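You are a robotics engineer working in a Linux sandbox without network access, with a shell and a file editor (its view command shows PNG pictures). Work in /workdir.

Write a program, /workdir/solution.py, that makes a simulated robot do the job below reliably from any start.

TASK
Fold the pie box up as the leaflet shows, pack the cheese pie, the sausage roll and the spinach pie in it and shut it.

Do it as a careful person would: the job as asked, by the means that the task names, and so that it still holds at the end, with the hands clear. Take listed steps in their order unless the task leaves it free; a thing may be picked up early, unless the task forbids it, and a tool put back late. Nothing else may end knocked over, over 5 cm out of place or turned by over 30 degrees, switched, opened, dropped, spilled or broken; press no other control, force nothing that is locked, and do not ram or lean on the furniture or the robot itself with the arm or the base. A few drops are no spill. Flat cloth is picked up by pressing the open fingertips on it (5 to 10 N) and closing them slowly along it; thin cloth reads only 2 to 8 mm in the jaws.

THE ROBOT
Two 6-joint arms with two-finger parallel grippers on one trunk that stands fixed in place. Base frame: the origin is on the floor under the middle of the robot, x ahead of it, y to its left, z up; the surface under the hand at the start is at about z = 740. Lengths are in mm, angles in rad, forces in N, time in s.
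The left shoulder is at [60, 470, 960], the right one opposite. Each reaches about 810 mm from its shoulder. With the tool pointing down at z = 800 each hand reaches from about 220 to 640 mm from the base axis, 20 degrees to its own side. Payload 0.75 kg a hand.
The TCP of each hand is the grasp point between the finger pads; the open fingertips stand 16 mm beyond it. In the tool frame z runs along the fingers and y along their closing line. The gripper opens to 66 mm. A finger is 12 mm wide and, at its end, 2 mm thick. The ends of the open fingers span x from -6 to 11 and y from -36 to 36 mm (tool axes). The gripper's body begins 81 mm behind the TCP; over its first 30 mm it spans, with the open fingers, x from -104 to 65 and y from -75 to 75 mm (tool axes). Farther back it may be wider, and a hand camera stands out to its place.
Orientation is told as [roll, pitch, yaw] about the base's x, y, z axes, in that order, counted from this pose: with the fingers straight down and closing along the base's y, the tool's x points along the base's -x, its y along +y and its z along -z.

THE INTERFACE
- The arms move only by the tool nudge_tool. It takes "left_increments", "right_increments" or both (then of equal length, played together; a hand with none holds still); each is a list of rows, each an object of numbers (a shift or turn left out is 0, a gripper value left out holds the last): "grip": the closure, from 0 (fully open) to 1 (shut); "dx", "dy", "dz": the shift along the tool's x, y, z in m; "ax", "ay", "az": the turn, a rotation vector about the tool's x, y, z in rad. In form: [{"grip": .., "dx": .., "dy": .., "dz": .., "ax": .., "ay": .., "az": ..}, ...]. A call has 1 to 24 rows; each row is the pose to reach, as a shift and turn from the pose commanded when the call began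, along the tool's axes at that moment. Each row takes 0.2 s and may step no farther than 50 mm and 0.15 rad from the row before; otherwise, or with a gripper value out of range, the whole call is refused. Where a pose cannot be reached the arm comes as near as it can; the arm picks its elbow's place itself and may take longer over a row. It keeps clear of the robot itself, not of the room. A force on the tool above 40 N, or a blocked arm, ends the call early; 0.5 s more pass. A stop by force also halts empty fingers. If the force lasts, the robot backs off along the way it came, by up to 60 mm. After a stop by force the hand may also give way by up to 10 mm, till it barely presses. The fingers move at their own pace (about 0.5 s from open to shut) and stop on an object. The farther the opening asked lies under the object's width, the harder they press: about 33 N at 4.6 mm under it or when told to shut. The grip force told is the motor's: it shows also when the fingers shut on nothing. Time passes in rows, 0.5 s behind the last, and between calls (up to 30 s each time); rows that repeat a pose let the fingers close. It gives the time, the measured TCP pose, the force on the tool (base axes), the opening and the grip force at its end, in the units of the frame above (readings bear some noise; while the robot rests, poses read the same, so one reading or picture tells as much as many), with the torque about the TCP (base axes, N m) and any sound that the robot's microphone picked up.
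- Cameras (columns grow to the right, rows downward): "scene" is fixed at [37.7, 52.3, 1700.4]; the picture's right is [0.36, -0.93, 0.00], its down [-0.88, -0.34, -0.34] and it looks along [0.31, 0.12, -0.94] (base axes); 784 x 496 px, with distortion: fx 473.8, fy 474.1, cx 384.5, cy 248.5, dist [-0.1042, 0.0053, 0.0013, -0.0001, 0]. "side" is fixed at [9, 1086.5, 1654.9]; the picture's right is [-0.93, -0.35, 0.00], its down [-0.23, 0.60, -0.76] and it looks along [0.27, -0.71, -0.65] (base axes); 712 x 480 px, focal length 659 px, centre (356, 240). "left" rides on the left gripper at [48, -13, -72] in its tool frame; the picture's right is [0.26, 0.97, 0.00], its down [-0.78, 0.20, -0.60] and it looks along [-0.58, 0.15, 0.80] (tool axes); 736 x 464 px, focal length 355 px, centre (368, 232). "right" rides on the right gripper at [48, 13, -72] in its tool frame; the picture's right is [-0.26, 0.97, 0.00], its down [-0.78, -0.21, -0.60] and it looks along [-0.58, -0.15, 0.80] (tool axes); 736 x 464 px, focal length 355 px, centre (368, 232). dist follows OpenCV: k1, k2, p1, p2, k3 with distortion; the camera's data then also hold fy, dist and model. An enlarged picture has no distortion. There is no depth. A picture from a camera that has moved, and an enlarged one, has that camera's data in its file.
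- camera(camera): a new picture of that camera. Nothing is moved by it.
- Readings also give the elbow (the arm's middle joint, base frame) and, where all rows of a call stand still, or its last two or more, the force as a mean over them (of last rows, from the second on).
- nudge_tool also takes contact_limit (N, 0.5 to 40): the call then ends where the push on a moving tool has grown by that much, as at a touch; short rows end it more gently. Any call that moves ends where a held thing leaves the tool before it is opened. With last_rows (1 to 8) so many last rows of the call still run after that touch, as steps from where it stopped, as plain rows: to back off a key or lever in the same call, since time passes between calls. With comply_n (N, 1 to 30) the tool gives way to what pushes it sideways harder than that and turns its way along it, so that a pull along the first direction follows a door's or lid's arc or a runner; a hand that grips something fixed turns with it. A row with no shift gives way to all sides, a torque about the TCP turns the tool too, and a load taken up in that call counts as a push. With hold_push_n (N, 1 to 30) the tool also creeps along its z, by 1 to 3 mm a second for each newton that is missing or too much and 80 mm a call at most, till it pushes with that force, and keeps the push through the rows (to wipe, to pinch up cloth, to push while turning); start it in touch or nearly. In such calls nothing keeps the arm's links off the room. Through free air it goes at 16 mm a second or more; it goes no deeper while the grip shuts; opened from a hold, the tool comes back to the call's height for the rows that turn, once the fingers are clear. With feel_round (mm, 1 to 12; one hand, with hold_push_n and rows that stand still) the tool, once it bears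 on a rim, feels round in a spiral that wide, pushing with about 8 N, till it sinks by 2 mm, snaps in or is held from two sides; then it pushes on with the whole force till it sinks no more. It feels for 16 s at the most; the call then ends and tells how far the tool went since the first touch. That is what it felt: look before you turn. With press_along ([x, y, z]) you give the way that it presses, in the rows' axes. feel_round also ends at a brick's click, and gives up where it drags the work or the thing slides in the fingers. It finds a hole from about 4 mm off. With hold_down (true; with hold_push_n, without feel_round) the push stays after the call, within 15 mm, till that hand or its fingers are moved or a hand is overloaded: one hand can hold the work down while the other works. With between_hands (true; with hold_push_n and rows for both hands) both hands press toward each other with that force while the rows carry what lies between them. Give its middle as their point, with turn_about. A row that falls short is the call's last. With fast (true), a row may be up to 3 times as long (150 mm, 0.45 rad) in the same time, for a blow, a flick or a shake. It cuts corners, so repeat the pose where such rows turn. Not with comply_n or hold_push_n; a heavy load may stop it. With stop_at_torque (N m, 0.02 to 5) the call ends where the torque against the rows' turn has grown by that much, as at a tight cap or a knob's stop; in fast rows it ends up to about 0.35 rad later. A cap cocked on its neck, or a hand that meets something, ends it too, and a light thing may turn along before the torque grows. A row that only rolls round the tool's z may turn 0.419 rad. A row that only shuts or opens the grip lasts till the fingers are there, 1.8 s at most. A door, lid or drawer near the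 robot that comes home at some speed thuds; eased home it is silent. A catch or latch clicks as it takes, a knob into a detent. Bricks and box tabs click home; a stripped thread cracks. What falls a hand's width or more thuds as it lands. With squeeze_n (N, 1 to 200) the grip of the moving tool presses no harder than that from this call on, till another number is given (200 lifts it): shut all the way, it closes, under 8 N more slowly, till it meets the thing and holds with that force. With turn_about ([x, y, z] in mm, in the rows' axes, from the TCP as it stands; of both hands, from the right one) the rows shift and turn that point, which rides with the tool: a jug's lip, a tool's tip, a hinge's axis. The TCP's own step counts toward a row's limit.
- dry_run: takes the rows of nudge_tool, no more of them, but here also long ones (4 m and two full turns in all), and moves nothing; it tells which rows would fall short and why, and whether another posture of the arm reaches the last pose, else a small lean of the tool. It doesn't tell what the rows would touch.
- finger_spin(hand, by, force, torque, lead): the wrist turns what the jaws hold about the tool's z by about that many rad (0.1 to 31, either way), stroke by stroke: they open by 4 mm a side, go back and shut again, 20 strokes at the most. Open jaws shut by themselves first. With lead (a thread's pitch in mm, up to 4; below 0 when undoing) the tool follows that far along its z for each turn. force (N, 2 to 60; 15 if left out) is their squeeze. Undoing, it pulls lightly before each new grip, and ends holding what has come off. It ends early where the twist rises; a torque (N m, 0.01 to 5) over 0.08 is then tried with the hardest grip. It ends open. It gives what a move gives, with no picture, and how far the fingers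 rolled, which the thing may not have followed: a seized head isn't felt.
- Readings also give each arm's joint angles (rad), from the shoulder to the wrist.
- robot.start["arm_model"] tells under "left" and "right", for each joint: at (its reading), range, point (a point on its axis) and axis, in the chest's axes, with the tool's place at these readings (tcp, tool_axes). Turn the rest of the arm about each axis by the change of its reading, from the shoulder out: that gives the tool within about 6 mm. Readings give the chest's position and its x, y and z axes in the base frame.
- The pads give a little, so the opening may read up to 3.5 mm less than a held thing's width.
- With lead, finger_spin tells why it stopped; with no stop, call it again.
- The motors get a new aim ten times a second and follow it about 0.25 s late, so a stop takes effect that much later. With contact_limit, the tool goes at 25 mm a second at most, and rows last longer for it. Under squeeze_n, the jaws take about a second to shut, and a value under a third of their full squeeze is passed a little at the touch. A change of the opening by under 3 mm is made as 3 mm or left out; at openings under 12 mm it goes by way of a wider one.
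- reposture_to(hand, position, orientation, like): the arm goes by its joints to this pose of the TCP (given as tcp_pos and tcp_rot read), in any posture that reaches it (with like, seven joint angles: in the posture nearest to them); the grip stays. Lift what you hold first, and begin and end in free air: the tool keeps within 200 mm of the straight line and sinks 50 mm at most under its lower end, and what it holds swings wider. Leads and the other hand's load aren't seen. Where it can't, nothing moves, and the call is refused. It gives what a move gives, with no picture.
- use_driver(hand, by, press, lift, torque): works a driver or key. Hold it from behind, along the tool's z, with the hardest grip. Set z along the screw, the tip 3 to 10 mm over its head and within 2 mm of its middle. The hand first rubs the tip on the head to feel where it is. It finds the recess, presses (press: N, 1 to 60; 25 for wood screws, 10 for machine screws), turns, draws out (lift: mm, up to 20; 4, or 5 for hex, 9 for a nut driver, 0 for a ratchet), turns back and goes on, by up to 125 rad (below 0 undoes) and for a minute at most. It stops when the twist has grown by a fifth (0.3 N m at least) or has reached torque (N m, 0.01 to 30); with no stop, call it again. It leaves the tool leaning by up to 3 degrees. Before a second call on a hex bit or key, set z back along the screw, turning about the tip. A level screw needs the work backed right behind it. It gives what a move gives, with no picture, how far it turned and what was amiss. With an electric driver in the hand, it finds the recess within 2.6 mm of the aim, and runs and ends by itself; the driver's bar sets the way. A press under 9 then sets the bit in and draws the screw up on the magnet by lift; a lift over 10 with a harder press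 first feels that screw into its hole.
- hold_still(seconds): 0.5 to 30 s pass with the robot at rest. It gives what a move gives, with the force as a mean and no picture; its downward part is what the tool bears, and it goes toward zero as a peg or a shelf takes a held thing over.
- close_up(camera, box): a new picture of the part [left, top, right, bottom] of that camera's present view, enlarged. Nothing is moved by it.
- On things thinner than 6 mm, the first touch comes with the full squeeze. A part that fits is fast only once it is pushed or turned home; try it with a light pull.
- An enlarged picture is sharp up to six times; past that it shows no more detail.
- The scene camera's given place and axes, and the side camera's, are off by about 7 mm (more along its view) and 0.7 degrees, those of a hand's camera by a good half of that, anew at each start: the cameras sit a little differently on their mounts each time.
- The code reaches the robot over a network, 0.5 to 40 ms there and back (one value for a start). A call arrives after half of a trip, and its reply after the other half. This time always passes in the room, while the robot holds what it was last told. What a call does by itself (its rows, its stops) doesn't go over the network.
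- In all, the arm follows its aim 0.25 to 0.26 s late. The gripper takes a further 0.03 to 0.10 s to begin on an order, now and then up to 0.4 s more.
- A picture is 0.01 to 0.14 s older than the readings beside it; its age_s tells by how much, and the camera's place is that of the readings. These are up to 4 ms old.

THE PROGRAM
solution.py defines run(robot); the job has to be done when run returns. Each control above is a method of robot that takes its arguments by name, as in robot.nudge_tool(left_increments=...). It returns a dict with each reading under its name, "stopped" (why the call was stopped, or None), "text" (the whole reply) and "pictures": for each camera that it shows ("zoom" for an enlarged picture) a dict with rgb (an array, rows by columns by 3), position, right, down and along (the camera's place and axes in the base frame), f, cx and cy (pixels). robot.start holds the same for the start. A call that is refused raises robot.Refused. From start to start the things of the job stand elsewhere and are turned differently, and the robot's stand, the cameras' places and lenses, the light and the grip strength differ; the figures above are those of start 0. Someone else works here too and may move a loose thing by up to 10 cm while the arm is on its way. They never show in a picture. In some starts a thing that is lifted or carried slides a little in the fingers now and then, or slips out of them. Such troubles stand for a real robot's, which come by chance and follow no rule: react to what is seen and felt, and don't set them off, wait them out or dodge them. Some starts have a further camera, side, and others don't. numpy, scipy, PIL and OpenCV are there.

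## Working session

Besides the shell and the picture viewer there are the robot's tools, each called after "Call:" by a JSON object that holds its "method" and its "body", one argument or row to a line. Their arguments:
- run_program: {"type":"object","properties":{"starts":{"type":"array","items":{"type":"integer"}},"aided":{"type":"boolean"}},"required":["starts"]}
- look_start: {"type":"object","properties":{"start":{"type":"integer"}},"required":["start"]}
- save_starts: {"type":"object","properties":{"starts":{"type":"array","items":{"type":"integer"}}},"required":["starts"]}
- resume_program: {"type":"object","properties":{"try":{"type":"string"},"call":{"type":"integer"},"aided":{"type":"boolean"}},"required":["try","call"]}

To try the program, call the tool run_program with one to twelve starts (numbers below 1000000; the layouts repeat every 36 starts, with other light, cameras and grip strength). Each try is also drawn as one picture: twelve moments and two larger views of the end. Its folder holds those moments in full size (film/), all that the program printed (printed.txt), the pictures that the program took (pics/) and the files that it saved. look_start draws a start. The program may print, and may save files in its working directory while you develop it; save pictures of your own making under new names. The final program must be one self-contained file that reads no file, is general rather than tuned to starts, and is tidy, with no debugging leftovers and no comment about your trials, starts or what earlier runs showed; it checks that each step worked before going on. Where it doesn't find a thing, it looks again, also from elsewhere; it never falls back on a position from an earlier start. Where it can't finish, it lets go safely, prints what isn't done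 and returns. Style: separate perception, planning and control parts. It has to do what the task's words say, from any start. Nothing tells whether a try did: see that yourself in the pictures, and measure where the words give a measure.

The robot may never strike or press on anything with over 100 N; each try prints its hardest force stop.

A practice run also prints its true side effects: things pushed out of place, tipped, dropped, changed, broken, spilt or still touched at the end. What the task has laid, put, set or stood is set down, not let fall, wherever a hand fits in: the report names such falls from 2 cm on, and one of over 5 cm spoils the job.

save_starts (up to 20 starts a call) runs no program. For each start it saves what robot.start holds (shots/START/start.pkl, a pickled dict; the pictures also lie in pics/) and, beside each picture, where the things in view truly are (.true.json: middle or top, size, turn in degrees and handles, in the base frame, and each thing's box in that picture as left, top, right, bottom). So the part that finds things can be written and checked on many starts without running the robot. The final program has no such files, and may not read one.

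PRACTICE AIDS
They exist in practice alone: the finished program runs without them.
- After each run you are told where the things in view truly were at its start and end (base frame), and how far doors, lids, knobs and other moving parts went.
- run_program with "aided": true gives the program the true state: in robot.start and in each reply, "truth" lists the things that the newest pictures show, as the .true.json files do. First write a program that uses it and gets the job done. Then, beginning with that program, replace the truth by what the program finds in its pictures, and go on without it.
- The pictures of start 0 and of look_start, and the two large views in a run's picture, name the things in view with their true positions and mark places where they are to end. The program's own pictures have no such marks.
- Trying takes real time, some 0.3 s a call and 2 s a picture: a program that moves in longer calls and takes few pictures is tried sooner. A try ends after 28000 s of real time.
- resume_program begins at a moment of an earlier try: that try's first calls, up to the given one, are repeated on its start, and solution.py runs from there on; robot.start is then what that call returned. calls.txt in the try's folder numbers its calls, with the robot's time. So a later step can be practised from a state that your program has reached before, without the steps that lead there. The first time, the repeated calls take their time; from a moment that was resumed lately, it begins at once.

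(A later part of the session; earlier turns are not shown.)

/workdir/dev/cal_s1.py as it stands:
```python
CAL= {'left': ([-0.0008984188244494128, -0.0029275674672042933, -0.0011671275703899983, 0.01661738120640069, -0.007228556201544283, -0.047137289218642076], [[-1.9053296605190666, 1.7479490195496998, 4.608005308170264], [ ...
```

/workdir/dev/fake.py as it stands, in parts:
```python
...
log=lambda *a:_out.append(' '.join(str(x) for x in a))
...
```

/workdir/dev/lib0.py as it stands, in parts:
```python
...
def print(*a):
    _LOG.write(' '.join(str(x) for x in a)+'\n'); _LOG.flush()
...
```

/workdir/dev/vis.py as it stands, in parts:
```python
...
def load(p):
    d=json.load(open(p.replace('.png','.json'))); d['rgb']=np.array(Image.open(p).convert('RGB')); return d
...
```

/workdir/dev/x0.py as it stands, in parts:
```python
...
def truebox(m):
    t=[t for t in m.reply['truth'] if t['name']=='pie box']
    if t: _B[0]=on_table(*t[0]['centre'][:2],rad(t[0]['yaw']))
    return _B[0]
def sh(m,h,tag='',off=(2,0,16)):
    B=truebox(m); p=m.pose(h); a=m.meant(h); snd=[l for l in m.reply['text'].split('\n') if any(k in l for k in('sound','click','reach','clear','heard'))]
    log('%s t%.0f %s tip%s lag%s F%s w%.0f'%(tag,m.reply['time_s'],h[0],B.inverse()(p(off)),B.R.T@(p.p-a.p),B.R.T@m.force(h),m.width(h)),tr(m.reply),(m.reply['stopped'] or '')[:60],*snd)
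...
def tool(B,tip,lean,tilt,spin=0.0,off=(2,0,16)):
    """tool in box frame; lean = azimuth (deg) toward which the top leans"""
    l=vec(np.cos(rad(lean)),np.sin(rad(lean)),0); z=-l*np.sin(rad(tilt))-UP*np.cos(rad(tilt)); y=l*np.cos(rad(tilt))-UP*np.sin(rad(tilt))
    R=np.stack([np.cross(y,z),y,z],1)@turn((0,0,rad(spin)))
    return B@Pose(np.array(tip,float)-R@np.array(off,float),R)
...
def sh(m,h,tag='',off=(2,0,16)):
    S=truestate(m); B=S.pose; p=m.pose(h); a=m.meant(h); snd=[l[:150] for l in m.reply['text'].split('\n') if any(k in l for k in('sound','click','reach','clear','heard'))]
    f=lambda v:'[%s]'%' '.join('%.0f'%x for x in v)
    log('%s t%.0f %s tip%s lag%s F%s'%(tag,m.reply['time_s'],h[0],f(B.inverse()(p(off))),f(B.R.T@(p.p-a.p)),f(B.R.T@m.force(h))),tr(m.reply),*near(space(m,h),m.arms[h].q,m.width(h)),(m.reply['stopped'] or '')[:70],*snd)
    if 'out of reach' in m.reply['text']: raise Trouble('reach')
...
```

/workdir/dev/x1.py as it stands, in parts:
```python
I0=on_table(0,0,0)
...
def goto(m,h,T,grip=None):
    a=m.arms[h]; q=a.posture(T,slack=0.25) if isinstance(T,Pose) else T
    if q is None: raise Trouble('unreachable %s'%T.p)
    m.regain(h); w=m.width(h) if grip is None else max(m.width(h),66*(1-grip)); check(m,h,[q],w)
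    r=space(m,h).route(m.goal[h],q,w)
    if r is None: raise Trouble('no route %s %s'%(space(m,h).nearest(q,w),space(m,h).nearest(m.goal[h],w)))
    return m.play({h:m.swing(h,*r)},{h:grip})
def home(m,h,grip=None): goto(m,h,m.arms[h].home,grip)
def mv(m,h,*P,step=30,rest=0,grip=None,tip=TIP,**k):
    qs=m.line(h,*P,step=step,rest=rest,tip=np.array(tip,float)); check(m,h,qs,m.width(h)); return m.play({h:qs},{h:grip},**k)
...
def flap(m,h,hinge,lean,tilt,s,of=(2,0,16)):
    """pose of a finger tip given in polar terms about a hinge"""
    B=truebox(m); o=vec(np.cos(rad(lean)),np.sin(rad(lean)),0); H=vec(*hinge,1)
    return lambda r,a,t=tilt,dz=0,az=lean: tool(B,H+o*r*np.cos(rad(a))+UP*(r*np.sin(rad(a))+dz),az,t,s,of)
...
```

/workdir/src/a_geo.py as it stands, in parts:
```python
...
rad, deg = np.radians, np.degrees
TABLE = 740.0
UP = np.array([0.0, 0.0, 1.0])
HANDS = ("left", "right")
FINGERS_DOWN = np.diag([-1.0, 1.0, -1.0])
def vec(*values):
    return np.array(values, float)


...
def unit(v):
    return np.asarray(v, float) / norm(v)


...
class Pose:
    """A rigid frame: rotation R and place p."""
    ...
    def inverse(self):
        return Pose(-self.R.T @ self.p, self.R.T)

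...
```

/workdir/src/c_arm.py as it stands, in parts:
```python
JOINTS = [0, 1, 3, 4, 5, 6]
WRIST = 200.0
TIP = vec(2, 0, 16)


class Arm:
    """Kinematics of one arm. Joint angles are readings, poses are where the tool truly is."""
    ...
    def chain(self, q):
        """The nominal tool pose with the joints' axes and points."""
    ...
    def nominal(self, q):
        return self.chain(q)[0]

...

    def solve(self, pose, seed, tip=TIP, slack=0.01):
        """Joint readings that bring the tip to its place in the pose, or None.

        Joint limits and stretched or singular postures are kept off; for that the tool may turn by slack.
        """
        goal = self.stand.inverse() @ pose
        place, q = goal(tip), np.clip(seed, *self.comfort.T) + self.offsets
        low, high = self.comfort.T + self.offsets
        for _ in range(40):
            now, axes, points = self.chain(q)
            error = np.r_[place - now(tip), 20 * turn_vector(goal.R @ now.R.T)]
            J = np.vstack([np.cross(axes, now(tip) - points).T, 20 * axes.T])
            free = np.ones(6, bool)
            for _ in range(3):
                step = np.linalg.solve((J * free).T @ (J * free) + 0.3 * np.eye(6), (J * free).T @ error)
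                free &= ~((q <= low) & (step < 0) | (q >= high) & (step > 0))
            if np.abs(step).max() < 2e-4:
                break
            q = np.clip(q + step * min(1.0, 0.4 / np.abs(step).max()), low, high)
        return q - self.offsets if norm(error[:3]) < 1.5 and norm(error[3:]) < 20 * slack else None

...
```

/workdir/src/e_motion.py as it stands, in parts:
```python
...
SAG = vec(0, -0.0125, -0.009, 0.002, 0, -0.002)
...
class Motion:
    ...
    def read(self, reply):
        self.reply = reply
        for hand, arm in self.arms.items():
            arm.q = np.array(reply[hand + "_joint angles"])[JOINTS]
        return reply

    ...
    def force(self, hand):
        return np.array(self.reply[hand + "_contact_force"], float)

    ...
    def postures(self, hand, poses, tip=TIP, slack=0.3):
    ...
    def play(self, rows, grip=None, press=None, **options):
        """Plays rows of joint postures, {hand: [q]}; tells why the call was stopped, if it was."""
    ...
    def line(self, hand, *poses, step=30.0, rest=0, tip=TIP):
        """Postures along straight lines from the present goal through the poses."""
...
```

```bash
cd /workdir; cat dev/stiff.py; cat dev/fake.py; cat dev/off.py; ls runs/028_start1; head -c 1500 runs/028_start1/calls.txt; python3 - <<'E'
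import pickle
s=pickle.load(open('shots/1/start.pkl','rb'))
print(s['text'][:1500])
E
```

```text
import pickle,sys,glob
exec(open('src/a_geo.py').read()); exec(open('src/c_arm.py').read())
np.set_printoptions(precision=3,suppress=True,linewidth=170)
am,REC=pickle.load(open(sorted(glob.glob('runs/*/rec.pkl'))[-1],'rb'))
st={'arm_model':am,'chest position':[0,0,960],'chest axes':np.eye(3)}
for h in HANDS:
    a=Arm(h,st); X=[];Y=[]
    for hh,p,R,r in REC:
        if hh!=h: continue
        a.q=np.array(r[h+'_joint angles'])[JOINTS]; t,ax,pt=a.chain(a.q)
        Rr=Rotation.from_euler('xyz',r[h+'_tcp_rot']).as_matrix()@FINGERS_DOWN
        J=np.vstack([np.cross(ax,t.p-pt).T/1000,ax.T]); dq=np.linalg.solve(J,np.r_[(p-r[h+'_tcp_pos'])/1000,turn_vector(R@Rr.T)])
        tau=-J.T@np.r_[r.get(h+'_mean force',r[h+'_contact_force']),r[h+'_wrist_torque']]; X.append(dq);Y.append(tau)
    X=np.array(X);Y=np.array(Y)
    for j in range(6):
        k,b=np.polyfit(X[:,j],Y[:,j],1); print(h,j,'k %.1f b %.2f res %.2f Nm  free|dq| %.4f |tau| %.2f'%(k,b,np.std(Y[:,j]-k*X[:,j]-b),np.median(np.abs(X[:15,j])),np.median(np.abs(Y[:15,j]))))
np.set_printoptions(precision=1)
for h in HANDS:
  a=Arm(h,st)
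  for hh,p,R,r in REC:
    if hh!=h: continue
    a.q=np.array(r[h+'_joint angles'])[JOINTS]; t,ax,pt=a.chain(a.q)
    Rr=Rotation.from_euler('xyz',r[h+'_tcp_rot']).as_matrix()@FINGERS_DOWN
    J=np.vstack([np.cross(ax,t.p-pt).T/1000,ax.T]); dq=np.linalg.solve(J,np.r_[(p-r[h+'_tcp_pos'])/1000,turn_vector(R@Rr.T)])
    tau=-J.T@np.r_[r.get(h+'_mean force',r[h+'_contact_force']),r[h+'_wrist_torque']]
    print(h[0],'cmd-read',p-r[h+'_tcp_pos'],'dq',(dq*1000).round().astype(int),'tau',tau, 'fk',t.p-r[h+'_tcp_pos'])
# kinematic stand-in for the robot: python3 dev/fake.py [x y yaw key=angle ...]
import sys
exec(open('dev/off.py').read())
class Fake:
    class Refused(Exception): pass
    def __init__(s,st,box):
        s.st=st; s.A={h:Arm(h,st) for h in HANDS}; s.q={h:s.A[h].home.copy() for h in HANDS}; s.w={h:66 for h in HANDS}; s.t=0; s.box=box
        [setattr(a,'comfort',a.limits) for a in s.A.values()]; s.cmd={h:s.A[h].nominal(s.q[h]+SAG) for h in HANDS}; s.start={**st,**s.rep()}; s.start['pictures']=st['pictures']
    def rep(s,text=''):
        r={'time_s':s.t,'stopped':None,'text':text,'pictures':{k:s.st['pictures']['scene'] for k in('scene','side','zoom','left','right')}}
        for h in HANDS: r.update({h+'_joint angles':np.insert(s.q[h],2,0).tolist(),h+'_width':s.w[h],h+'_contact_force':[0,0,0],h+'_finger_force':0})
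        r['truth']=[{'name':'pie box','centre':s.box.pose.p,'yaw':deg(s.box.yaw),'tilt':0}]+[{'name':'pie box '+k,'now':s.box.angles[v]} for k,v in TN.items()]
        return r
    def to(s,h,P):
        q=s.A[h].solve(P,s.q[h]+SAG,slack=.02)
        if q is None: return h+' hand out of reach'
        s.q[h]=q-SAG; s.cmd[h]=P; return ''
    def nudge_tool(s,hold_push_n=None,**k):
        t=''
        for h in HANDS:
            c=s.cmd[h]
            for r in k.get(h+'_increments',[]):
                t+=s.to(h,c@Pose([1000*r[x] for x in('dx','dy','dz')],turn([r[x] for x in('ax','ay','az')]))); s.w[h]=66*(1-r['grip']) if 'grip' in r else s.w[h]
            if hold_push_n and h+'_increments' in k:
                P=s.A[h].nominal(s.q[h]); z=min(P((2,y*s.w[h]/2,16))[2] for y in(-1,1))
                if z<TABLE+22: s.to(h,s.cmd[h]+vec(0,0,TABLE+2-z))
        s.t+=0.5+0.2*len(k.get('left_increments') or k['right_increments']); return s.rep(t)
    def reposture_to(s,hand,position,orientation,like=None): s.t+=.7; return s.rep(s.to(hand,Pose(position,Rotation.from_euler('xyz',orientation).as_matrix()@FINGERS_DOWN)))
    def hold_still(s,seconds): s.t+=seconds; return s.rep()
    def camera(s,**k): return s.rep()
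    close_up=camera
a=sys.argv[1:] or ['371','172','-96']
F=Fake(ST,Box(on_table(float(a[0]),float(a[1]),rad(float(a[2]))),{x.split('=')[0].replace('_',' '):float(x.split('=')[1]) for x in a[3:]}))
load_cal=lambda m,c:None
def expect(m,pose=None,**ang): F.box=Box(pose or F.box.pose,{**F.box.angles,**{k.replace('_',' '):v for k,v in ang.items()}}); m.reply['truth']=F.rep()['truth']
_out=[]
log=lambda *a:_out.append(' '.join(str(x) for x in a))
run(F); print('\n'.join(l[:200] for l in _out[-int(os.environ.get('N',3)):]))
import os,pickle; os.chdir('/tmp'); exec(open('/workdir/solution.py').read()); os.chdir('/workdir')
ST=pickle.load(open('shots/1/start.pkl','rb')); A={h:Arm(h,ST) for h in HANDS}
calls.txt
film
film.png
log.txt
pics
printed.txt
solution.py
1 2.2 s nudge_tool
2 2.2 s camera
3 3.2 s hold_still
4 6.3 s nudge_tool
5 6.4 s camera
6 11.8 s nudge_tool
7 14.3 s nudge_tool
8 14.3 s camera
9 20.2 s nudge_tool
10 25.6 s nudge_tool
11 26.5 s nudge_tool
12 26.5 s camera
13 31.9 s nudge_tool
14 34.1 s nudge_tool
15 34.1 s camera
16 36.4 s nudge_tool
17 39.9 s nudge_tool
18 39.9 s camera
19 45.3 s nudge_tool
20 48.0 s nudge_tool
21 48.0 s camera
22 53.9 s nudge_tool
23 59.2 s nudge_tool
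24 60.2 s nudge_tool
25 60.2 s camera
26 65.7 s nudge_tool
27 68.0 s nudge_tool
28 68.0 s camera
29 69.8 s nudge_tool
30 69.8 s camera
31 74.0 s nudge_tool
32 74.0 s camera
33 75.0 s hold_still
34 75.8 s reposture_to
35 80.0 s nudge_tool
36 80.7 s nudge_tool
37 82.7 s nudge_tool
38 83.4 s reposture_to
39 85.4 s nudge_tool
40 86.2 s nudge_tool
41 88.5 s nudge_tool
42 91.0 s nudge_tool
43 93.2 s nudge_tool
44 94.3 s nudge_tool
45 95.5 s nudge_tool
46 97.2 s nudge_tool
47 99.2 s nudge_tool
48 100.5 s nudge_tool
49 101.2 s reposture_to
50 102.8 s nudge_tool
51 103.6 s nudge_tool
52 105.9 s nudge_tool
53 108.5 s nudge_tool
54 110.4 s nudge_tool
55 111.6 s nudge_tool
56 112.8 s nudge_tool
57 114.5 s nudge_tool
58 116.5 s nudge_tool
59 117.8 s nudge_tool
60 118.5 s reposture_to
61 120.0 s nudge_tool
62 120.9 s nudge_tool
63 123.2 s nudge_tool
64 125.8 s nudge_tool
65 127.7 s nudge_tool
66 128.9 s nudge_tool
67 130.0 s nudge_tool
68 131.7 s nudge_tool
69 133.8 s nudge_tool
70 135.2 s nudge_tool
71 135.9 s reposture_to
72 137.6 s nudge_tool
73 138.4 s time_s: 0.0
left_tcp_pos: [328.8, 130.4, 1022.9]
left_tcp_rot: [0.017, 0.014, -0.002]
left_contact_force: [1.0, -0.6, 0.2]
left_wrist_torque: [0.03, 0.01, -0.02]
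left_width: 65.9
left_finger_force: 0.2
left_joint angles: [0.901, 0.272, 0.0, 1.333, 0.0, 1.56, 0.897]
left_elbow: [145.8, 362.0, 1233.0]
right_tcp_pos: [410.5, -261.8, 986.1]
right_tcp_rot: [-0.012, 0.017, 0.004]
right_contact_force: [-0.6, 0.2, -0.1]
right_wrist_torque: [0.02, 0.01, 0.03]
right_width: 65.9
right_finger_force: 0.0
right_joint angles: [0.536, 0.197, 0.0, 1.564, 0.0, 1.403, 0.532]
right_elbow: [161.0, -409.9, 1242.1]
chest position: [-0.1, -0.1, 960.0]
chest axes: [[1.0, 0.0, 0.0], [0.0, 1.0, 0.0], [0.0, 0.0, 1.0]]
```

```bash
cd /workdir; ls runs/*/rec.pkl; python3 dev/stiff.py | head -50
```

```text
runs/019_start1/rec.pkl
left 0 k 12.4 b 0.02 res 0.27 Nm  free|dq| 0.0067 |tau| 0.12
left 1 k 147.5 b 2.35 res 1.45 Nm  free|dq| 0.0087 |tau| 0.30
left 2 k 117.0 b 0.75 res 0.42 Nm  free|dq| 0.0140 |tau| 1.22
left 3 k 19.0 b -0.05 res 0.12 Nm  free|dq| 0.0038 |tau| 0.10
left 4 k 105.0 b -0.08 res 0.80 Nm  free|dq| 0.0025 |tau| 0.71
left 5 k 3.0 b 0.01 res 0.05 Nm  free|dq| 0.0086 |tau| 0.06
right 0 k -12.9 b -0.04 res 0.21 Nm  free|dq| 0.0045 |tau| 0.16
right 1 k -2.0 b -0.10 res 0.28 Nm  free|dq| 0.0085 |tau| 0.16
right 2 k 105.9 b 0.88 res 0.54 Nm  free|dq| 0.0078 |tau| 1.39
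right 3 k -4.0 b 0.01 res 0.14 Nm  free|dq| 0.0032 |tau| 0.11
right 4 k -62.2 b 0.09 res 0.67 Nm  free|dq| 0.0047 |tau| 0.82
right 5 k 2.2 b -0.00 res 0.04 Nm  free|dq| 0.0037 |tau| 0.03
l cmd-read [0.7 1.3 0.7] dq [-2 -3  1 -4 -4 -3] tau [-0.1  0.4  0.6 -0.2  0.  -0.1] fk [-0.2  0.2 -0.2]
l cmd-read [-1.8 -0.9  2.4] dq [  3 -12   7   5  -5   0] tau [0.1 0.6 0.7 0.  0.1 0.1] fk [-0.4 -0.5  0.7]
l cmd-read [ 4.9 -2.   5.9] dq [  0  -1 -20   5   5  -9] tau [-0.5 -0.2 -1.5  0.1 -0.9 -0. ] fk [-0.1 -0.  -0.4]
l cmd-read [ 1.4  1.7 12.2] dq [ -4 -29  -1  -2   1   9] tau [ 0.3 -0.1  1.3 -0.1  0.8  0. ] fk [ 0.2 -0.3  0.3]
l cmd-read [1.5 1.3 7.4] dq [ -8 -26   4   6   1 -14] tau [0.2 0.  1.2 0.1 0.7 0. ] fk [ 0.2 -0.1  0.3]
l cmd-read [ 6.4 -0.9 11.1] dq [ -8 -21 -14   1   6  10] tau [-0.3 -0.7 -0.6  0.2 -0.1  0.1] fk [-0.1  0.   0.3]
l cmd-read [1.6 4.5 1.7] dq [-19  -3  -4   0   2 -11] tau [ 0.1  0.1  1.2 -0.2  0.7  0. ] fk [-0.2  0.1  0.1]
l cmd-read [ 4.  -3.4  9.6] dq [  6  -9 -22  -3   6   0] tau [-0.3 -0.4 -1.5  0.1 -0.9 -0. ] fk [ 0.2  0.4 -0.3]
l cmd-read [ 0.9 -4.2  7.1] dq [ 13 -20  -4  -4  -3  18] tau [ 0.2 -0.1  0.8  0.1  0.5  0. ] fk [0.  0.  0.1]
l cmd-read [ 4.5 -7.   6.1] dq [  7  -1 -21   0  -1  -8] tau [-0.1 -0.3 -1.4  0.  -0.8 -0. ] fk [ 0.2 -0.   0.2]
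l cmd-read [5.3 0.1 9.3] dq [ -1 -19 -14  -2  -3   9] tau [ 0.1 -0.8 -0.9  0.1  0.   0.1] fk [ 0.1 -0.1  0.3]
l cmd-read [ 2.6 -7.3  6.9] dq [  8  -7 -18   4   1  -4] tau [ 0.1 -0.3 -1.4  0.  -0.8 -0.1] fk [ 0.1 -0.2  0.1]
l cmd-read [1.6 2.4 7.3] dq [ -8 -18   1  11  -3  -8] tau [ 0.   0.   1.2 -0.   0.6  0.1] fk [ 0.1 -0.   0.4]
l cmd-read [ 2.9 -4.9  7.6] dq [  4  -7 -16  -1   0 -11] tau [ 0.  -0.3 -1.6 -0.1 -0.9 -0.1] fk [ 0.5  0.  -0. ]
l cmd-read [ 7.2 -0.6  7.3] dq [ -7  -6 -16   5  -1   0] tau [-0.4 -0.3 -1.5  0.3 -0.9  0.1] fk [ 0.1 -0.2  0.2]
l cmd-read [ 1.3  3.4 -1.5] dq [-9  6 -3 -3 -9 -8] tau [ 0.1  0.8  0.6  0.   0.1 -0. ] fk [-0.6  0.3 -0.2]
l cmd-read [ 1.1  3.1 -4.3] dq [ -8  15  -3  -3 -16  -8] tau [ 0.1  4.4  0.4 -0.  -1.1 -0. ] fk [-0.4  0.1 -0. ]
l cmd-read [ 1.   2.9 -7.3] dq [ -8  23  -2  -2 -25  -9] tau [-0.   6.9  0.3  0.  -1.8  0. ] fk [-0.1  0.1  0.1]
l cmd-read [ 1.   2.9 -4.3] dq [ -7  14  -2  -5 -16  -5] tau [-0.3  5.7  0.1 -0.2 -1.5 -0.1] fk [-0.4  0.3  0.1]
l cmd-read [ 1.1  2.9 -1.4] dq [-8  5 -2 -2 -9 -8] tau [-0.4  4.   0.9 -0.1 -0.6  0. ] fk [-0.3  0.4 -0. ]
l cmd-read [1.2 3.  2.5] dq [-8 -7 -2 -2  4 -9] tau [-0.7  2.   1.4 -0.2  0.3  0. ] fk [0.3 0.4 0.2]
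l cmd-read [4.6 3.4 7.7] dq [ -6 -24  -1  -6   0  -2] tau [-0.2 -0.4  0.7 -0.2  0.6 -0.1] fk [0.3 0.3 0.7]
l cmd-read [ 2.8  2.7 -2.4] dq [ -2   7  -7   2 -10  -7] tau [ 0.1  2.7 -0.3 -0.1 -1.5 -0. ] fk [ 0.1 -0.  -0.1]
l cmd-read [ 2.9  2.5 -5.1] dq [  2  13  -9  -2 -18  -2] tau [ 0.4  5.7 -0.5 -0.2 -3.1 -0. ] fk [0.3 0.  0.5]
l cmd-read [ 2.9  2.3 -7.9] dq [  4  20  -9   0 -26  -5] tau [ 0.5  7.1 -1.  -0.1 -4.  -0. ] fk [ 0.1 -0.2  0.4]
l cmd-read [ 2.9  2.3 -5. ] dq [  4  11  -7  -4 -22   1] tau [ 0.4  5.9 -0.7 -0.2 -3.3 -0. ] fk [ 0.   0.2 -0.2]
l cmd-read [ 3.   2.4 -2.1] dq [  4   2  -6  -6 -17   5] tau [-0.   4.3 -0.2 -0.3 -2.3  0.1] fk [-0.1 -0.  -0.1]
l cmd-read [3.  2.6 1.8] dq [  2  -9  -3  -7 -10   1] tau [-0.   2.3  0.5 -0.3 -0.9  0.1] fk [-0.1  0.2  0.2]
l cmd-read [4.2 1.6 7.8] dq [  0 -25   2   3   1   0] tau [ 0.3 -0.3  0.7 -0.   0.8  0. ] fk [-0.4  0.1 -0.2]
r cmd-read [-0.2  1.   2.1] dq [ 6 -7 -1 -3 -1  6] tau [-0.1  0.1  0.5 -0.   0.3  0. ] fk [-0.   0.  -0.2]
r cmd-read [1.4 2.5 1.6] dq [  1   1  -3  13  -9 -14] tau [ 0.1  0.8  0.9 -0.1  0.3 -0. ] fk [ 0.3 -0.2  0.1]
r cmd-read [3.5 3.7 9.9] dq [  4  -8 -21  -3   5   3] tau [-0.4 -0.2 -1.5  0.  -1.  -0. ] fk [ 0.4 -0.4 -0.2]
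r cmd-read [1.9 0.1 9.3] dq [ -2 -28   8   2  -9  -4] tau [-0.1 -0.1  0.9 -0.2  0.7 -0.1] fk [0.1 0.5 0.5]
r cmd-read [ 0.3 -0.7  5.9] dq [ -7 -20   0   6   5   3] tau [ 0.2  0.   1.1 -0.1  0.7  0. ] fk [ 0.2 -0.   0.3]
r cmd-read [5.6 3.9 6.9] dq [  8  -5 -18   5   0  -4] tau [-0.3 -0.3 -1.5  0.3 -0.8 -0. ] fk [-0.  -0.  -0.2]
r cmd-read [-0.7  2.9  6.6] dq [  7 -21   2   2  -7  -4] tau [ 0.1  0.1  1.4 -0.1  0.9 -0. ] fk [-0.2  0.2  0.1]
r cmd-read [4.8 2.  7.6] dq [ -4  -8 -15   1   2  -4] tau [-0.2 -0.3 -1.6 -0.1 -0.9 -0. ] fk [0.4 0.6 0.8]
r cmd-read [ 2.4 -0.5  7.2] dq [ -4 -22   1  -1  -4  -6] tau [ 0.   0.1  1.4 -0.1  0.8 -0.1] fk [-0.2  0.2  0.3]
```

```bash
cd /workdir; cat > dev/e6.py <<'E'
def go(m):
    REC=[]; rng=np.random.default_rng(1)
    def rec():
        for h in HANDS: REC.append((h,m.aim[h].p,m.aim[h].R,{k:v for k,v in m.reply.items() if k not in('pictures','truth')}))
    for (L,R) in ((((330,450),40,10,180),((420,-40),-90,20,0)),(((560,330),90,35,90),((270,-60),-60,8,180))):
        T={h:tool(I0,(*c[0],0),*c[1:]) for h,c in zip(HANDS,(L,R))}
        for h in HANDS: goto(m,h,T[h]+vec(0,0,30),1); mv(m,h,T[h]+vec(0,0,6)); rec()
        for i in range(16):
            rows={}
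            for h in HANDS:
                r=unit((T[h].p-m.arms[h].shoulder)*[1,1,0]); t=np.cross(UP,r)
                d=-UP*min(2+3*i,rng.uniform(6,10))+(t*rng.uniform(-25,25)+r*rng.uniform(-4,4))*(i>1)
                rows[h]=m.line(h,Pose(T[h].p+d,T[h].R),rest=3)
            s=m.play(rows); 
            if s: log(s); break
            rec(); log(m.force('left'),m.force('right'))
        for h in HANDS: mv(m,h,T[h]+vec(0,0,40))
    pickle.dump((m.robot.start['arm_model'],REC),open('rec.pkl','wb'))
E
./mk dev/cal_s1.py dev/x1.py dev/e6.py; python3 - <<'E'
import json
for t in json.load(open('/workdir/shots/1/pics/000_scene.true.json'))['things'][:6]: print(t['name'],t.get('centre'),t.get('yaw'))
E
python3 dev/fake.py
```

```text
pie box [371.0, 172.0, 741.0] -96.0
cheese pie [526.0, -306.0, 754.0] 54.0
pie box inside None -96.0
sausage roll [455.0, -255.0, 755.0] 54.0
spinach pie [383.0, -203.0, 754.0] 54.0
pastry tray [455.0, -255.0, 744.0] 54.0
[0. 0. 0.] [0. 0. 0.]
[0. 0. 0.] [0. 0. 0.]
[0. 0. 0.] [0. 0. 0.]
```

Call:
{"method": "resume_program", "body": {
  "try": "runs/016_start1",
  "call": 31,
  "aided": true
}}

```text
start 1: the program ran to its end; ended at 141 s after 44 calls; force stops 1, the hardest at 40 N; side effects: none; picture: runs/029_start1/film.png
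truly, at the start (base frame, mm): pie box middle [371.0, 172.0, 741.0], turned -96.0 degrees; cheese pie middle [526.0, -306.0, 754.0], turned 54.0 degrees; pie box inside top [375.0, 171.0, 742.0], turned -96.0 degrees; sausage roll middle [455.0, -255.0, 755.0], turned 54.0 degrees; spinach pie middle [383.0, -203.0, 754.0], turned 54.0 degrees; pastry tray middle [455.0, -255.0, 744.0], turned 54.0 degrees; pie box front wall middle [281.0, 181.0, 741.0], turned to 0.0 degrees (shut 90.0, open 0.0); pie box right front ear middle [271.0, 67.0, 741.0], turned to -0.0 degrees (shut 90.0, open 0.0); pie box right outer wall middle [359.0, 49.0, 741.0], turned to -0.0 degrees (shut 90.0, open 0.0); pie box right wall top middle [356.0, 15.0, 741.0], turned to 0.0 degrees (shut 90.0, open 0.0); pie box back wall middle [461.0, 163.0, 741.0], turned to -0.0 degrees (shut 90.0, open 0.0); pie box right back ear middle [448.0, 49.0, 741.0], turned to 0.0 degrees (shut 90.0, open 0.0); pie box right inner wall middle [352.0, -18.0, 741.0], turned to 0.0 degrees (shut 90.0, open 0.0); pie box left front ear middle [294.0, 294.0, 741.0], turned to -0.0 degrees (shut 90.0, open 0.0); pie box left outer wall middle [383.0, 294.0, 741.0], turned to -0.0 degrees (shut 90.0, open 0.0); pie box left back ear middle [471.0, 277.0, 741.0], turned to 0.0 degrees (shut 90.0, open 0.0)
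truly, at the end (base frame, mm): pie box middle [371.0, 172.0, 741.0], turned -96.0 degrees; cheese pie middle [526.0, -306.0, 754.0], turned 54.0 degrees; pie box inside top [375.0, 171.0, 742.0], turned -96.0 degrees; sausage roll middle [455.0, -255.0, 755.0], turned 54.0 degrees; spinach pie middle [383.0, -203.0, 754.0], turned 54.0 degrees; pie box left lid wing middle [562.0, 260.0, 741.0], turned to 0.0 degrees (shut 90.0, open 0.0); pie box right inner wall middle [352.0, -18.0, 741.0], turned to 0.0 degrees (shut 90.0, open 0.0); pie box left back ear middle [471.0, 277.0, 741.0], turned to 0.0 degrees (shut 90.0, open 0.0); pie box right wall top middle [356.0, 15.0, 741.0], turned to 0.0 degrees (shut 90.0, open 0.0); pie box right front ear middle [271.0, 67.0, 741.0], turned to -0.0 degrees (shut 90.0, open 0.0); pie box right outer wall middle [359.0, 49.0, 741.0], turned to -0.0 degrees (shut 90.0, open 0.0); pie box left inner wall middle [390.0, 362.0, 741.0], turned to 0.0 degrees (shut 90.0, open 0.0); pie box left wall top middle [386.0, 328.0, 741.0], turned to 0.0 degrees (shut 90.0, open 0.0); pie box left outer wall middle [383.0, 294.0, 741.0], turned to -0.0 degrees (shut 90.0, open 0.0); pie box lid middle [550.0, 154.0, 741.0], turned to -0.0 degrees (shut 90.0, open 0.0); pie box back wall middle [461.0, 163.0, 741.0], turned to -0.0 degrees (shut 90.0, open 0.0)
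truly, parts that move: pie box front wall turns from 90 (shut) to 0 (open) degrees: 0 at the start, 0 to 0 on the way, 0 at the end; pie box right front ear turns from 90 (shut) to 0 (open) degrees: -0 at the start, -0 to -0 on the way, -0 at the end; pie box right outer wall turns from 90 (shut) to 0 (open) degrees: -0 at the start, -0 to -0 on the way, -0 at the end; pie box right wall top turns from 90 (shut) to 0 (open) degrees: 0 at the start, 0 to 0 on the way, 0 at the end; pie box back wall turns from 90 (shut) to 0 (open) degrees: -0 at the start, -0 to -0 on the way, -0 at the end; pie box right back ear turns from 90 (shut) to 0 (open) degrees: 0 at the start, 0 to 0 on the way, 0 at the end; pie box right inner wall turns from 90 (shut) to 0 (open) degrees: 0 at the start, 0 to 0 on the way, 0 at the end; pie box left front ear turns from 90 (shut) to 0 (open) degrees: -0 at the start, -0 to -0 on the way, -0 at the end
```

```bash
cd /workdir; cat > dev/stiff2.py <<'E'
import pickle,sys,glob
exec(open('src/a_geo.py').read()); exec(open('src/c_arm.py').read())
np.set_printoptions(precision=1,suppress=True,linewidth=170)
am,REC=pickle.load(open(sorted(glob.glob('runs/*/rec.pkl'))[-1],'rb'))
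st={'arm_model':am,'chest position':[0,0,960],'chest axes':np.eye(3)}
D=[]
for h in HANDS:
    a=Arm(h,st)
    for hh,p,R,r in REC:
        if hh!=h: continue
        a.q=np.array(r[h+'_joint angles'])[JOINTS]; t,ax,pt=a.chain(a.q)
        Rr=Rotation.from_euler('xyz',r[h+'_tcp_rot']).as_matrix()@FINGERS_DOWN
        a.comfort=a.limits; T=Pose(r[h+'_tcp_pos'],Rr)
        dq=a.solve(Pose(p,R),a.q,slack=1)-a.solve(T,a.q,slack=1)
        J=np.vstack([np.cross(ax,t.p-pt).T/1000,ax.T])
        w=np.r_[r[h+'_contact_force'],r[h+'_wrist_torque']]
        Jt=np.cross(ax,t(TIP)-pt).T/1000
        D.append((h,dq,J,w,Jt))
for h,dq,J,w,Jt in D[::2]: print(h[0],(dq*1000).round().astype(int),'tau',-J.T@w,'F',w[:3],'T',w[3:]*10)
X=np.array([d[1] for d in D]); Y=np.array([-d[2].T@d[3] for d in D])
for j in range(6):
    k,b=np.polyfit(X[:,j],Y[:,j],1); print(j,'k %.1f b %.2f res %.2f'%(k,b,np.std(Y[:,j]-k*X[:,j]-b)))
print(REC[3][3].keys()); print(REC[3][3]['text'][-700:])
E
python3 dev/stiff2.py
```

```text
l [-4 -1  0  0 -1  1] tau [-0.1  0.7  0.8 -0.1  0.1 -0. ] F [ 1.4 -0.6  1.7] T [-0.1  0.7  0.2]
l [-1  4 -5  0 -8 -1] tau [ 0.1  2.2 -0.2  0.  -0.8 -0.1] F [-2.7  0.5 10.2] T [0.8 0.3 0.5]
l [-46  21  -6 -20 -21 -12] tau [-3.   5.8 -0.  -1.5 -2.4 -0.1] F [ -5.8 -11.3  26.5] T [-0.9  0.5  0.8]
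l [-31  30 -23 -21 -30   3] tau [-2.8  6.8 -1.8 -1.3 -3.8 -0.1] F [-11.4  -9.9  34.6] T [0.  0.7 0.7]
l [-6  5 -6 -6 -9  1] tau [-0.3  4.3  0.7 -0.3 -1.3 -0.1] F [-2.4 -1.2 18.6] T [0.4 2.2 0.3]
l [  2  -8 -15   4   8  -4] tau [ 0.1  0.4 -0.1  0.  -0.3 -0. ] F [-1.2  0.5  1.5] T [ 0.3  0.6 -0.2]
l [  5  13 -17   2  -9  -7] tau [-0.2  5.2 -0.6 -0.2 -2.6 -0.1] F [-11.7   2.5  15.2] T [1.3 0.6 0.7]
l [-11   9  -9  -9 -25 -12] tau [-1.2  6.2 -0.6 -0.7 -3.3 -0.2] F [-13.5   0.8  17.9] T [0.2 1.2 1.6]
l [-32  13 -12 -20 -25  -8] tau [-3.2  5.9 -0.4 -1.3 -3.4 -0.2] F [-12.2  -3.4  17. ] T [-0.9  2.2  1.1]
l [ 28  -5  24  14 -32 -17] tau [ 2.6  6.7  1.8 -0.2 -1.4 -0.1] F [-4.6  6.5 15.7] T [ 0.9  3.1 -0.7]
l [ -8  12  -6  -8 -31  -5] tau [-0.6  7.8 -0.9 -0.5 -4.2 -0.1] F [-17.7   3.3  22.8] T [0.5 1.3 0.8]
l [ 41   2   9   6 -19   2] tau [ 3.3  7.1  2.5 -0.2 -0.8 -0. ] F [-2.5  7.5 15.5] T [ 0.2  1.9 -1.2]
l [34  3 -3 -5  2 16] tau [ 2.6  5.5  3.3 -0.4  0.4  0.1] F [2.9 4.6 9.8] T [ 0.5  0.5 -1.1]
l [  7   3   4 -14  -5  -3] tau [ 1.   6.2  4.2 -1.1  0.4 -0. ] F [ 5.   0.7 10.5] T [ 0.2  0.9 -0.5]
r [  2   1 -32  -4   3   5] tau [-0.7 -0.3 -1.6 -0.1 -1.1 -0. ] F [-4.5 -3.2  1.6] T [-0.2  0.7 -0.2]
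r [  3  15 -30  -1 -11   2] tau [ 0.1  5.3 -2.3  0.1 -3.2 -0.1] F [-13.  -15.4  17. ] T [-0.2 -0.6 -0.9]
r [  5  15 -22  -3 -25   4] tau [ 0.1  6.8 -2.3  0.1 -3.8 -0. ] F [-15.4 -18.   21. ] T [-0.8 -1.1 -0.7]
r [ 15  12  -4   1 -27   6] tau [ 1.4  9.   1.4  0.  -1.8 -0. ] F [ -6.3 -11.4  21.2] T [-1.8  1.5  0.4]
r [ -2 -13   3   4   2  -2] tau [ 0.1 -0.7  0.5  0.   0.6  0. ] F [ 2.4  2.5 -2.4] T [ 0.  -0.4  0. ]
r [  1   0   5   3 -12  -8] tau [ 0.8  6.9  2.4  0.  -0.7 -0. ] F [ 0.1 -3.4 16.8] T [-2.3  1.4  0.1]
r [ 36  15   3  12 -15   7] tau [ 3.2  8.7  2.6  0.8 -1.   0.1] F [ 4.  -8.1 21.8] T [-2.8  2.3  1.3]
r [ 20   6 -20   7 -17   3] tau [ 1.3  4.5 -1.5  0.5 -2.4  0. ] F [ -3.2 -12.1  15.4] T [-2.1 -0.3  0.4]
r [-18   3 -15  -7  -2  -4] tau [-1.6  3.9 -0.9 -0.6 -1.9 -0. ] F [-7.4 -6.2 12.6] T [-0.1  0.9 -0.4]
r [ 18  15   0   6 -24   8] tau [ 1.   8.4  1.6  0.2 -1.8  0.1] F [-1.4 -8.2 22.6] T [-2.5  2.8  1.7]
r [-30  13 -19  -7 -11  -4] tau [-2.7  3.7 -0.9 -0.9 -1.8 -0. ] F [-9.3 -4.9 11.9] T [ 0.7 -0.1 -0.4]
r [-11   2   2  -4  -9   0] tau [-0.4  4.3  2.1 -0.4 -0.1 -0.1] F [-0.8  0.6  9.7] T [-1.3  1.3 -0.4]
r [ 13  16 -13   3 -33   5] tau [ 0.7  7.  -2.8  0.3 -4.  -0. ] F [ -8.5 -19.2  24.4] T [-0.3 -0.3 -0.2]
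0 k 76.5 b -0.03 res 0.38
1 k 156.9 b 4.08 res 2.12
2 k 104.6 b 0.98 res 1.08
3 k 57.2 b -0.15 res 0.29
4 k 73.3 b -0.56 res 1.02
5 k 6.3 b -0.03 res 0.05
dict_keys(['stopped', 'text', 'time_s', 'left_tcp_pos', 'left_tcp_rot', 'left_contact_force', 'left_wrist_torque', 'left_width', 'left_finger_force', 'left_joint angles', 'left_elbow', 'right_tcp_pos', 'right_tcp_rot', 'right_contact_force', 'right_wrist_torque', 'right_width', 'right_finger_force', 'right_joint angles', 'right_elbow', "right joints allow a turn about the tool's z of", 'chest position', 'chest axes'])
0.014, 2.295]
left_contact_force: [0.9, -0.1, 2.0]
left_wrist_torque: [0.02, 0.02, 0.0]
left_width: 0.0
left_finger_force: 25.0
left_joint angles: [-0.021, 0.339, 0.0, 2.311, 0.173, 0.644, 2.129]
left_elbow: [216.0, 472.9, 1223.2]
right_tcp_pos: [417.6, -49.7, 757.0]
right_tcp_rot: [-0.332, -0.022, -3.098]
right_contact_force: [-4.5, -3.2, 1.6]
right_wrist_torque: [-0.02, 0.07, -0.02]
right_width: 0.0
right_finger_force: 23.0
right_joint angles: [0.773, 0.838, 0.0, 1.339, 0.368, 0.791, -2.646]
right_elbow: [248.0, -287.0, 1115.9]
right joints allow a turn about the tool's z of: [5.585, -0.349]
chest position: [-0.1, -0.1, 960.0]
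chest axes: [[1.0, 0.0, 0.0], [0.0, 1.0, 0.0], [0.0, 0.0, 1.0]]
```

```bash
cd /workdir; cat > dev/stiff3.py <<'E'
exec(open('dev/stiff2.py').read().split('for h,dq,J,w,Jt in D[::2]')[0])
np.set_printoptions(precision=3)
grp=np.array([(d[0]=='right')*2+(i%((len(D)//2))>=17) for i,d in enumerate(D)]); print(grp)
def model(x,d,g):
    h,dq,J,w,Jt=d
    tau=x[:6]*(dq-x[8+6*g:14+6*g]/1000)
    A=J.T*np.r_[1,1,1,x[6],x[6],x[6]]
    s=np.linalg.solve(A.T@A+x[7]**2*np.eye(6),A.T@tau)
    return -s*np.r_[1,1,1,x[6],x[6],x[6]]
def res(x): return np.concatenate([(model(x,d,g)-d[3])*np.r_[1,1,1,20,20,20] for d,g in zip(D,grp)]+[x[8:]/30])
r=least_squares(res,np.r_[60,265,227,20,50,10,0.05,0.05,np.zeros(24)],loss='soft_l1')
print(r.x[:8]); print(r.x[8:].reshape(4,6)); print(r.fun[:-24].reshape(-1,6).std(0))
E
python3 dev/stiff3.py
```

```text
[0 0 0 0 0 0 0 0 0 0 0 0 0 0 0 0 0 1 1 1 1 1 1 1 1 1 1 2 2 2 2 2 2 2 2 2 2 2 2 2 2 2 2 2 3 3 3 3 3 3 3 3 3 3]
[ 60.238 265.11  226.877  20.04   50.328  10.001   0.      0.   ]
[[ 0.067 -1.571 -0.173  0.012  0.104  0.001]
 [-0.088 -1.147  0.59  -0.015  0.178  0.   ]
 [-0.029 -1.566  0.68  -0.006  0.2    0.   ]
 [ 0.023 -1.119  0.514  0.002  0.143  0.   ]]
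[4.347 3.597 5.582 2.063 2.163 1.653]
```

```bash
cd /workdir; cat > dev/stiff3.py <<'E'
exec(open('dev/stiff2.py').read().split('for h,dq,J,w,Jt in D[::2]')[0])
np.set_printoptions(precision=3)
grp=[0]*17+[1]*10+[2]*17+[3]*10
for mode in('pure','full','scaled'):
  def model(x,d,g):
    h,dq,J,w,Jt=d
    tau=x[:6]*(dq-x[7+6*g:13+6*g]/1000)
    if mode=='pure': return np.r_[-np.linalg.lstsq(J[:3].T,tau,rcond=None)[0],w[3:]]
    if mode=='full': return -np.linalg.solve(J.T,tau)
    A=J.T; return -np.linalg.solve(A.T@A+np.diag([0,0,0,1,1,1])*x[6]**2,A.T@tau)
  def res(x): return np.concatenate([(model(x,d,g)-d[3])*np.r_[1,1,1,10,10,10] for d,g in zip(D,grp)]+[x[7:]/30])
  r=least_squares(res,np.r_[60,265,227,20,50,10,1,np.zeros(24)],loss='soft_l1',x_scale=np.r_[[20]*6,.3,[3]*24])
  print(mode,r.x[:7]); print(r.x[7:].reshape(4,6).round(1)); print(r.fun[:-24].reshape(-1,6).std(0))
E
python3 dev/stiff3.py
```

```text
pure [    79.27     140.253    153.526     57.623    229.552 -84024.698  13002.441]
[[ -2.2 -15.8 -15.9   6.7   1.7   6.6]
 [ -6.2 -32.2 -29.2   1.5   5.6   0. ]
 [  9.9 -53.   30.7 -21.1 -47.5  -6. ]
 [ -1.4 -31.6 -12.6  -0.4  -5.8   0. ]]
[2.071 1.651 2.8   0.    0.    0.   ]
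full [ 23.177  95.221 -12.239  21.33   18.07   -4.108  -1.611]
[[  5.3 -37.5  -4.2   7.9  80.9 -13.4]
 [-16.  -58.2  33.    8.  105.8 -17.1]
 [  8.9 -48.1 -19.7   6.5  85.3  -5.1]
 [ 35.9 -45.9   7.5  17.3  73.1  -6.6]]
[5.533 4.326 5.478 1.725 3.51  1.512]
scaled [ 70.76  138.736 153.23  100.488 237.201 121.503   4.013]
[[  4.5 -15.5 -15.4 -10.6   1.3  16.1]
 [ -0.8 -36.6 -24.3 -16.2  -0.4  22.4]
 [  0.2 -26.9 -13.7  -4.9  -2.1   5.9]
 [ -4.1 -26.1 -20.9   4.8   3.7  -2.7]]
[2.25  1.607 3.141 0.858 0.923 0.488]
```

```bash
cd /workdir; python3 - <<'E'
s=open('src/c_arm.py').read()
s=s.replace('''TIP = vec(2, 0, 16)
''','''TIP = vec(2, 0, 16)
COMPLIANCE = 0.001 / vec(76, 175, 120, 57, 85, 12)
''')
s=s.replace('''    def solve(self''','''    def loaded(self, q, force, tip=TIP):
        """The posture to aim at so that the tip, held back at q, pushes with that force."""
        pose, axes, points = self.chain(q)
        return q + COMPLIANCE * (np.cross(axes, pose(tip) - points) @ force)

    def solve(self''')
open('src/c_arm.py','w').write(s)
E
cat >> dev/x1.py <<'E'
def ramp(a,b,n): return [a+(b-a)*(i+1)/n for i in range(n)]
def bear(m,h,F,tip=TIP,q=None,n=4,**k):
    a=m.arms[h]; return m.play({h:ramp(m.goal[h],a.loaded(a.q if q is None else q,F,np.array(tip,float)),n)},**k)
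def unload(m,h,d=(0,0,25)):
    a=m.arms[h]; rows=ramp(m.goal[h],a.q.copy(),2); g=m.goal[h]; m.goal[h]=a.q.copy(); rows+=m.line(h,a.pose()+vec(*d),step=15); m.goal[h]=g; m.play({h:rows})
def hold2(m,h,at,lean,tilt,s,F=20,side=0.25):
    B=truebox(m); f=lambda w: tool(B,(*at,w),lean,tilt,s)
    goto(m,h,f(30),1); mv(m,h,f(3),step=14); d=-UP-side*B.R@vec(np.cos(rad(lean)),np.sin(rad(lean)),0)
    bear(m,h,d*F*0.6,q=m.goal[h]); bear(m,h,d*F); sh(m,h,'hold')
def prime(m,h,hinge,lean,L,tilt=8,s=0,N=12,down=6,top=50,verbose=0):
    a=m.arms[h]; of=vec(2,33 if s==0 else -33,16); f=flap(m,h,hinge,lean,tilt,s,of); o=truebox(m).R@vec(np.cos(rad(lean)),np.sin(rad(lean)),0)
    z=lambda:'%.1f'%(m.pose(h)(of)[2]-TABLE)
    goto(m,h,f(L+12,0,dz=25),0); mv(m,h,f(L+12,0,dz=1),step=12,tip=of)
    bear(m,h,-UP*8,of,q=m.goal[h]); sh(m,h,'down'+z(),of)
    T=m.pose(h); g=m.goal[h]; m.goal[h]=a.q.copy(); d=truebox(m).inverse()(T(of))-vec(*hinge,0); d=(truebox(m).R@d)@o-L
    qs=m.postures(h,[T+o*-d*x for x in np.linspace(0,1,5)],of); m.goal[h]=g
    F=-UP*down-o*down
    m.play({h:ramp(g,a.loaded(qs[0],F,of),2)+[a.loaded(q,F,of) for q in qs[1:]]+[a.loaded(qs[-1],F-o*N*x,of) for x in(.25,.5,.75,1)]}); sh(m,h,'edge'+z(),of)
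    T=m.pose(h); g=m.goal[h]; m.goal[h]=a.q.copy()
    ang=rad(np.r_[0,np.arange(2,12,2),np.arange(12,top+1,4)]); e=lambda t:o*np.cos(t)+UP*np.sin(t)
    qs=m.postures(h,[T+(e(t)-o)*L for t in ang],of); m.goal[h]=g
    rows=[a.loaded(q,-e(t)*N,of) for q,t in zip(qs,ang)]
    if verbose: m.play({h:ramp(g,rows[0],3)+rows[1:6]}); sh(m,h,'up10',of); m.play({h:rows[6:]})
    else: m.play({h:ramp(g,rows[0],3)+rows[1:]})
    sh(m,h,'up',of); unload(m,h,e(rad(top))*25); sh(m,h,'off',of)
E
cat > dev/e7.py <<'E'
def go(m):
    hold2(m,'right',(70,-10),0,20,180)
    for (hinge,L) in(((-88.5,-85),54.5),((-88.5,85),54.5),((-83,190),55),((-157,0),65.3)):
        prime(m,'left',hinge,180,L,verbose=1)
    sh(m,'right'); unload(m,'right',(0,0,40)); home(m,'right')
    hold2(m,'left',(-70,-10),180,20,0)
    for (hinge,L) in(((88.5,-85),54.5),((88.5,85),54.5),((157,0),65.3)):
        prime(m,'right',hinge,0,L,s=180,verbose=1)
E
./mk dev/cal_s1.py dev/x1.py dev/e7.py; python3 dev/fake.py
```

```text
off t60 l tip[-172 -25 55] lag[-2 -3 1] F[0 0 0] box(371,172,-96) 
 t60 r tip[119 -52 -97] lag[3 -4 -6] F[0 0 0] box(371,172,-96) table/+knuckle:-19 
TROUBLE no route (176.0, 'plus finger', 'deck') (-19.50250244140625, 'minus finger', 'table')
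```

```bash
cd /workdir; python3 - <<'E'
s=open('dev/fake.py').read()
s=s.replace("s.q[h]=q-SAG; s.cmd[h]=P; return ''","""q=q-SAG; s.cmd[h]=P
        for _ in range(3):
            tip=min((vec(2,y*s.w[h]/2,16) for y in(-1,1)),key=lambda t:s.A[h].nominal(q)(t)[2]); z=s.A[h].nominal(q)(tip)[2]
            if z<TABLE+1: q=s.A[h].loaded(q,UP*(TABLE+1-z)/(s.A[h].nominal(s.A[h].loaded(q,UP,tip))(tip)[2]-z),tip)
        s.q[h]=q; return ''""")
open('dev/fake.py','w').write(s)
E
N=50 python3 dev/fake.py | grep -v "^up\|^off\|^down"
```

```text
hold t9 r tip[59 -31 4] lag[-32 8 60] F[0 0 0] box(371,172,-96) 
edge7.3 t16 l tip[-115 -80 7] lag[4 4 3] F[0 0 0] box(371,172,-96) 
edge1.0 t29 l tip[-89 73 1] lag[4 3 2] F[0 0 0] box(371,172,-96) 
edge1.0 t41 l tip[-57 169 1] lag[5 4 7] F[0 0 0] box(371,172,-96) 
edge1.0 t54 l tip[-188 -4 1] lag[3 5 3] F[0 0 0] box(371,172,-96) 
 t59 r tip[59 -31 4] lag[-32 8 60] F[0 0 0] box(371,172,-96) 
hold t70 l tip[-55 -22 2] lag[10 16 20] F[0 0 0] box(371,172,-96) 
edge19.9 t78 r tip[110 -107 20] lag[-5 -2 7] F[0 0 0] box(371,172,-96) 
TROUBLE the right hand cannot reach [444.  38. 779.]
```

```bash
cd /workdir; sed -i 's/((88.5,-85),54.5),((88.5,85),54.5),((157,0),65.3)/((157,0),65.3),((88.5,-85),54.5)/' dev/e7.py; ./mk dev/cal_s1.py dev/x1.py dev/e7.py
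```

```text
(no output)
```

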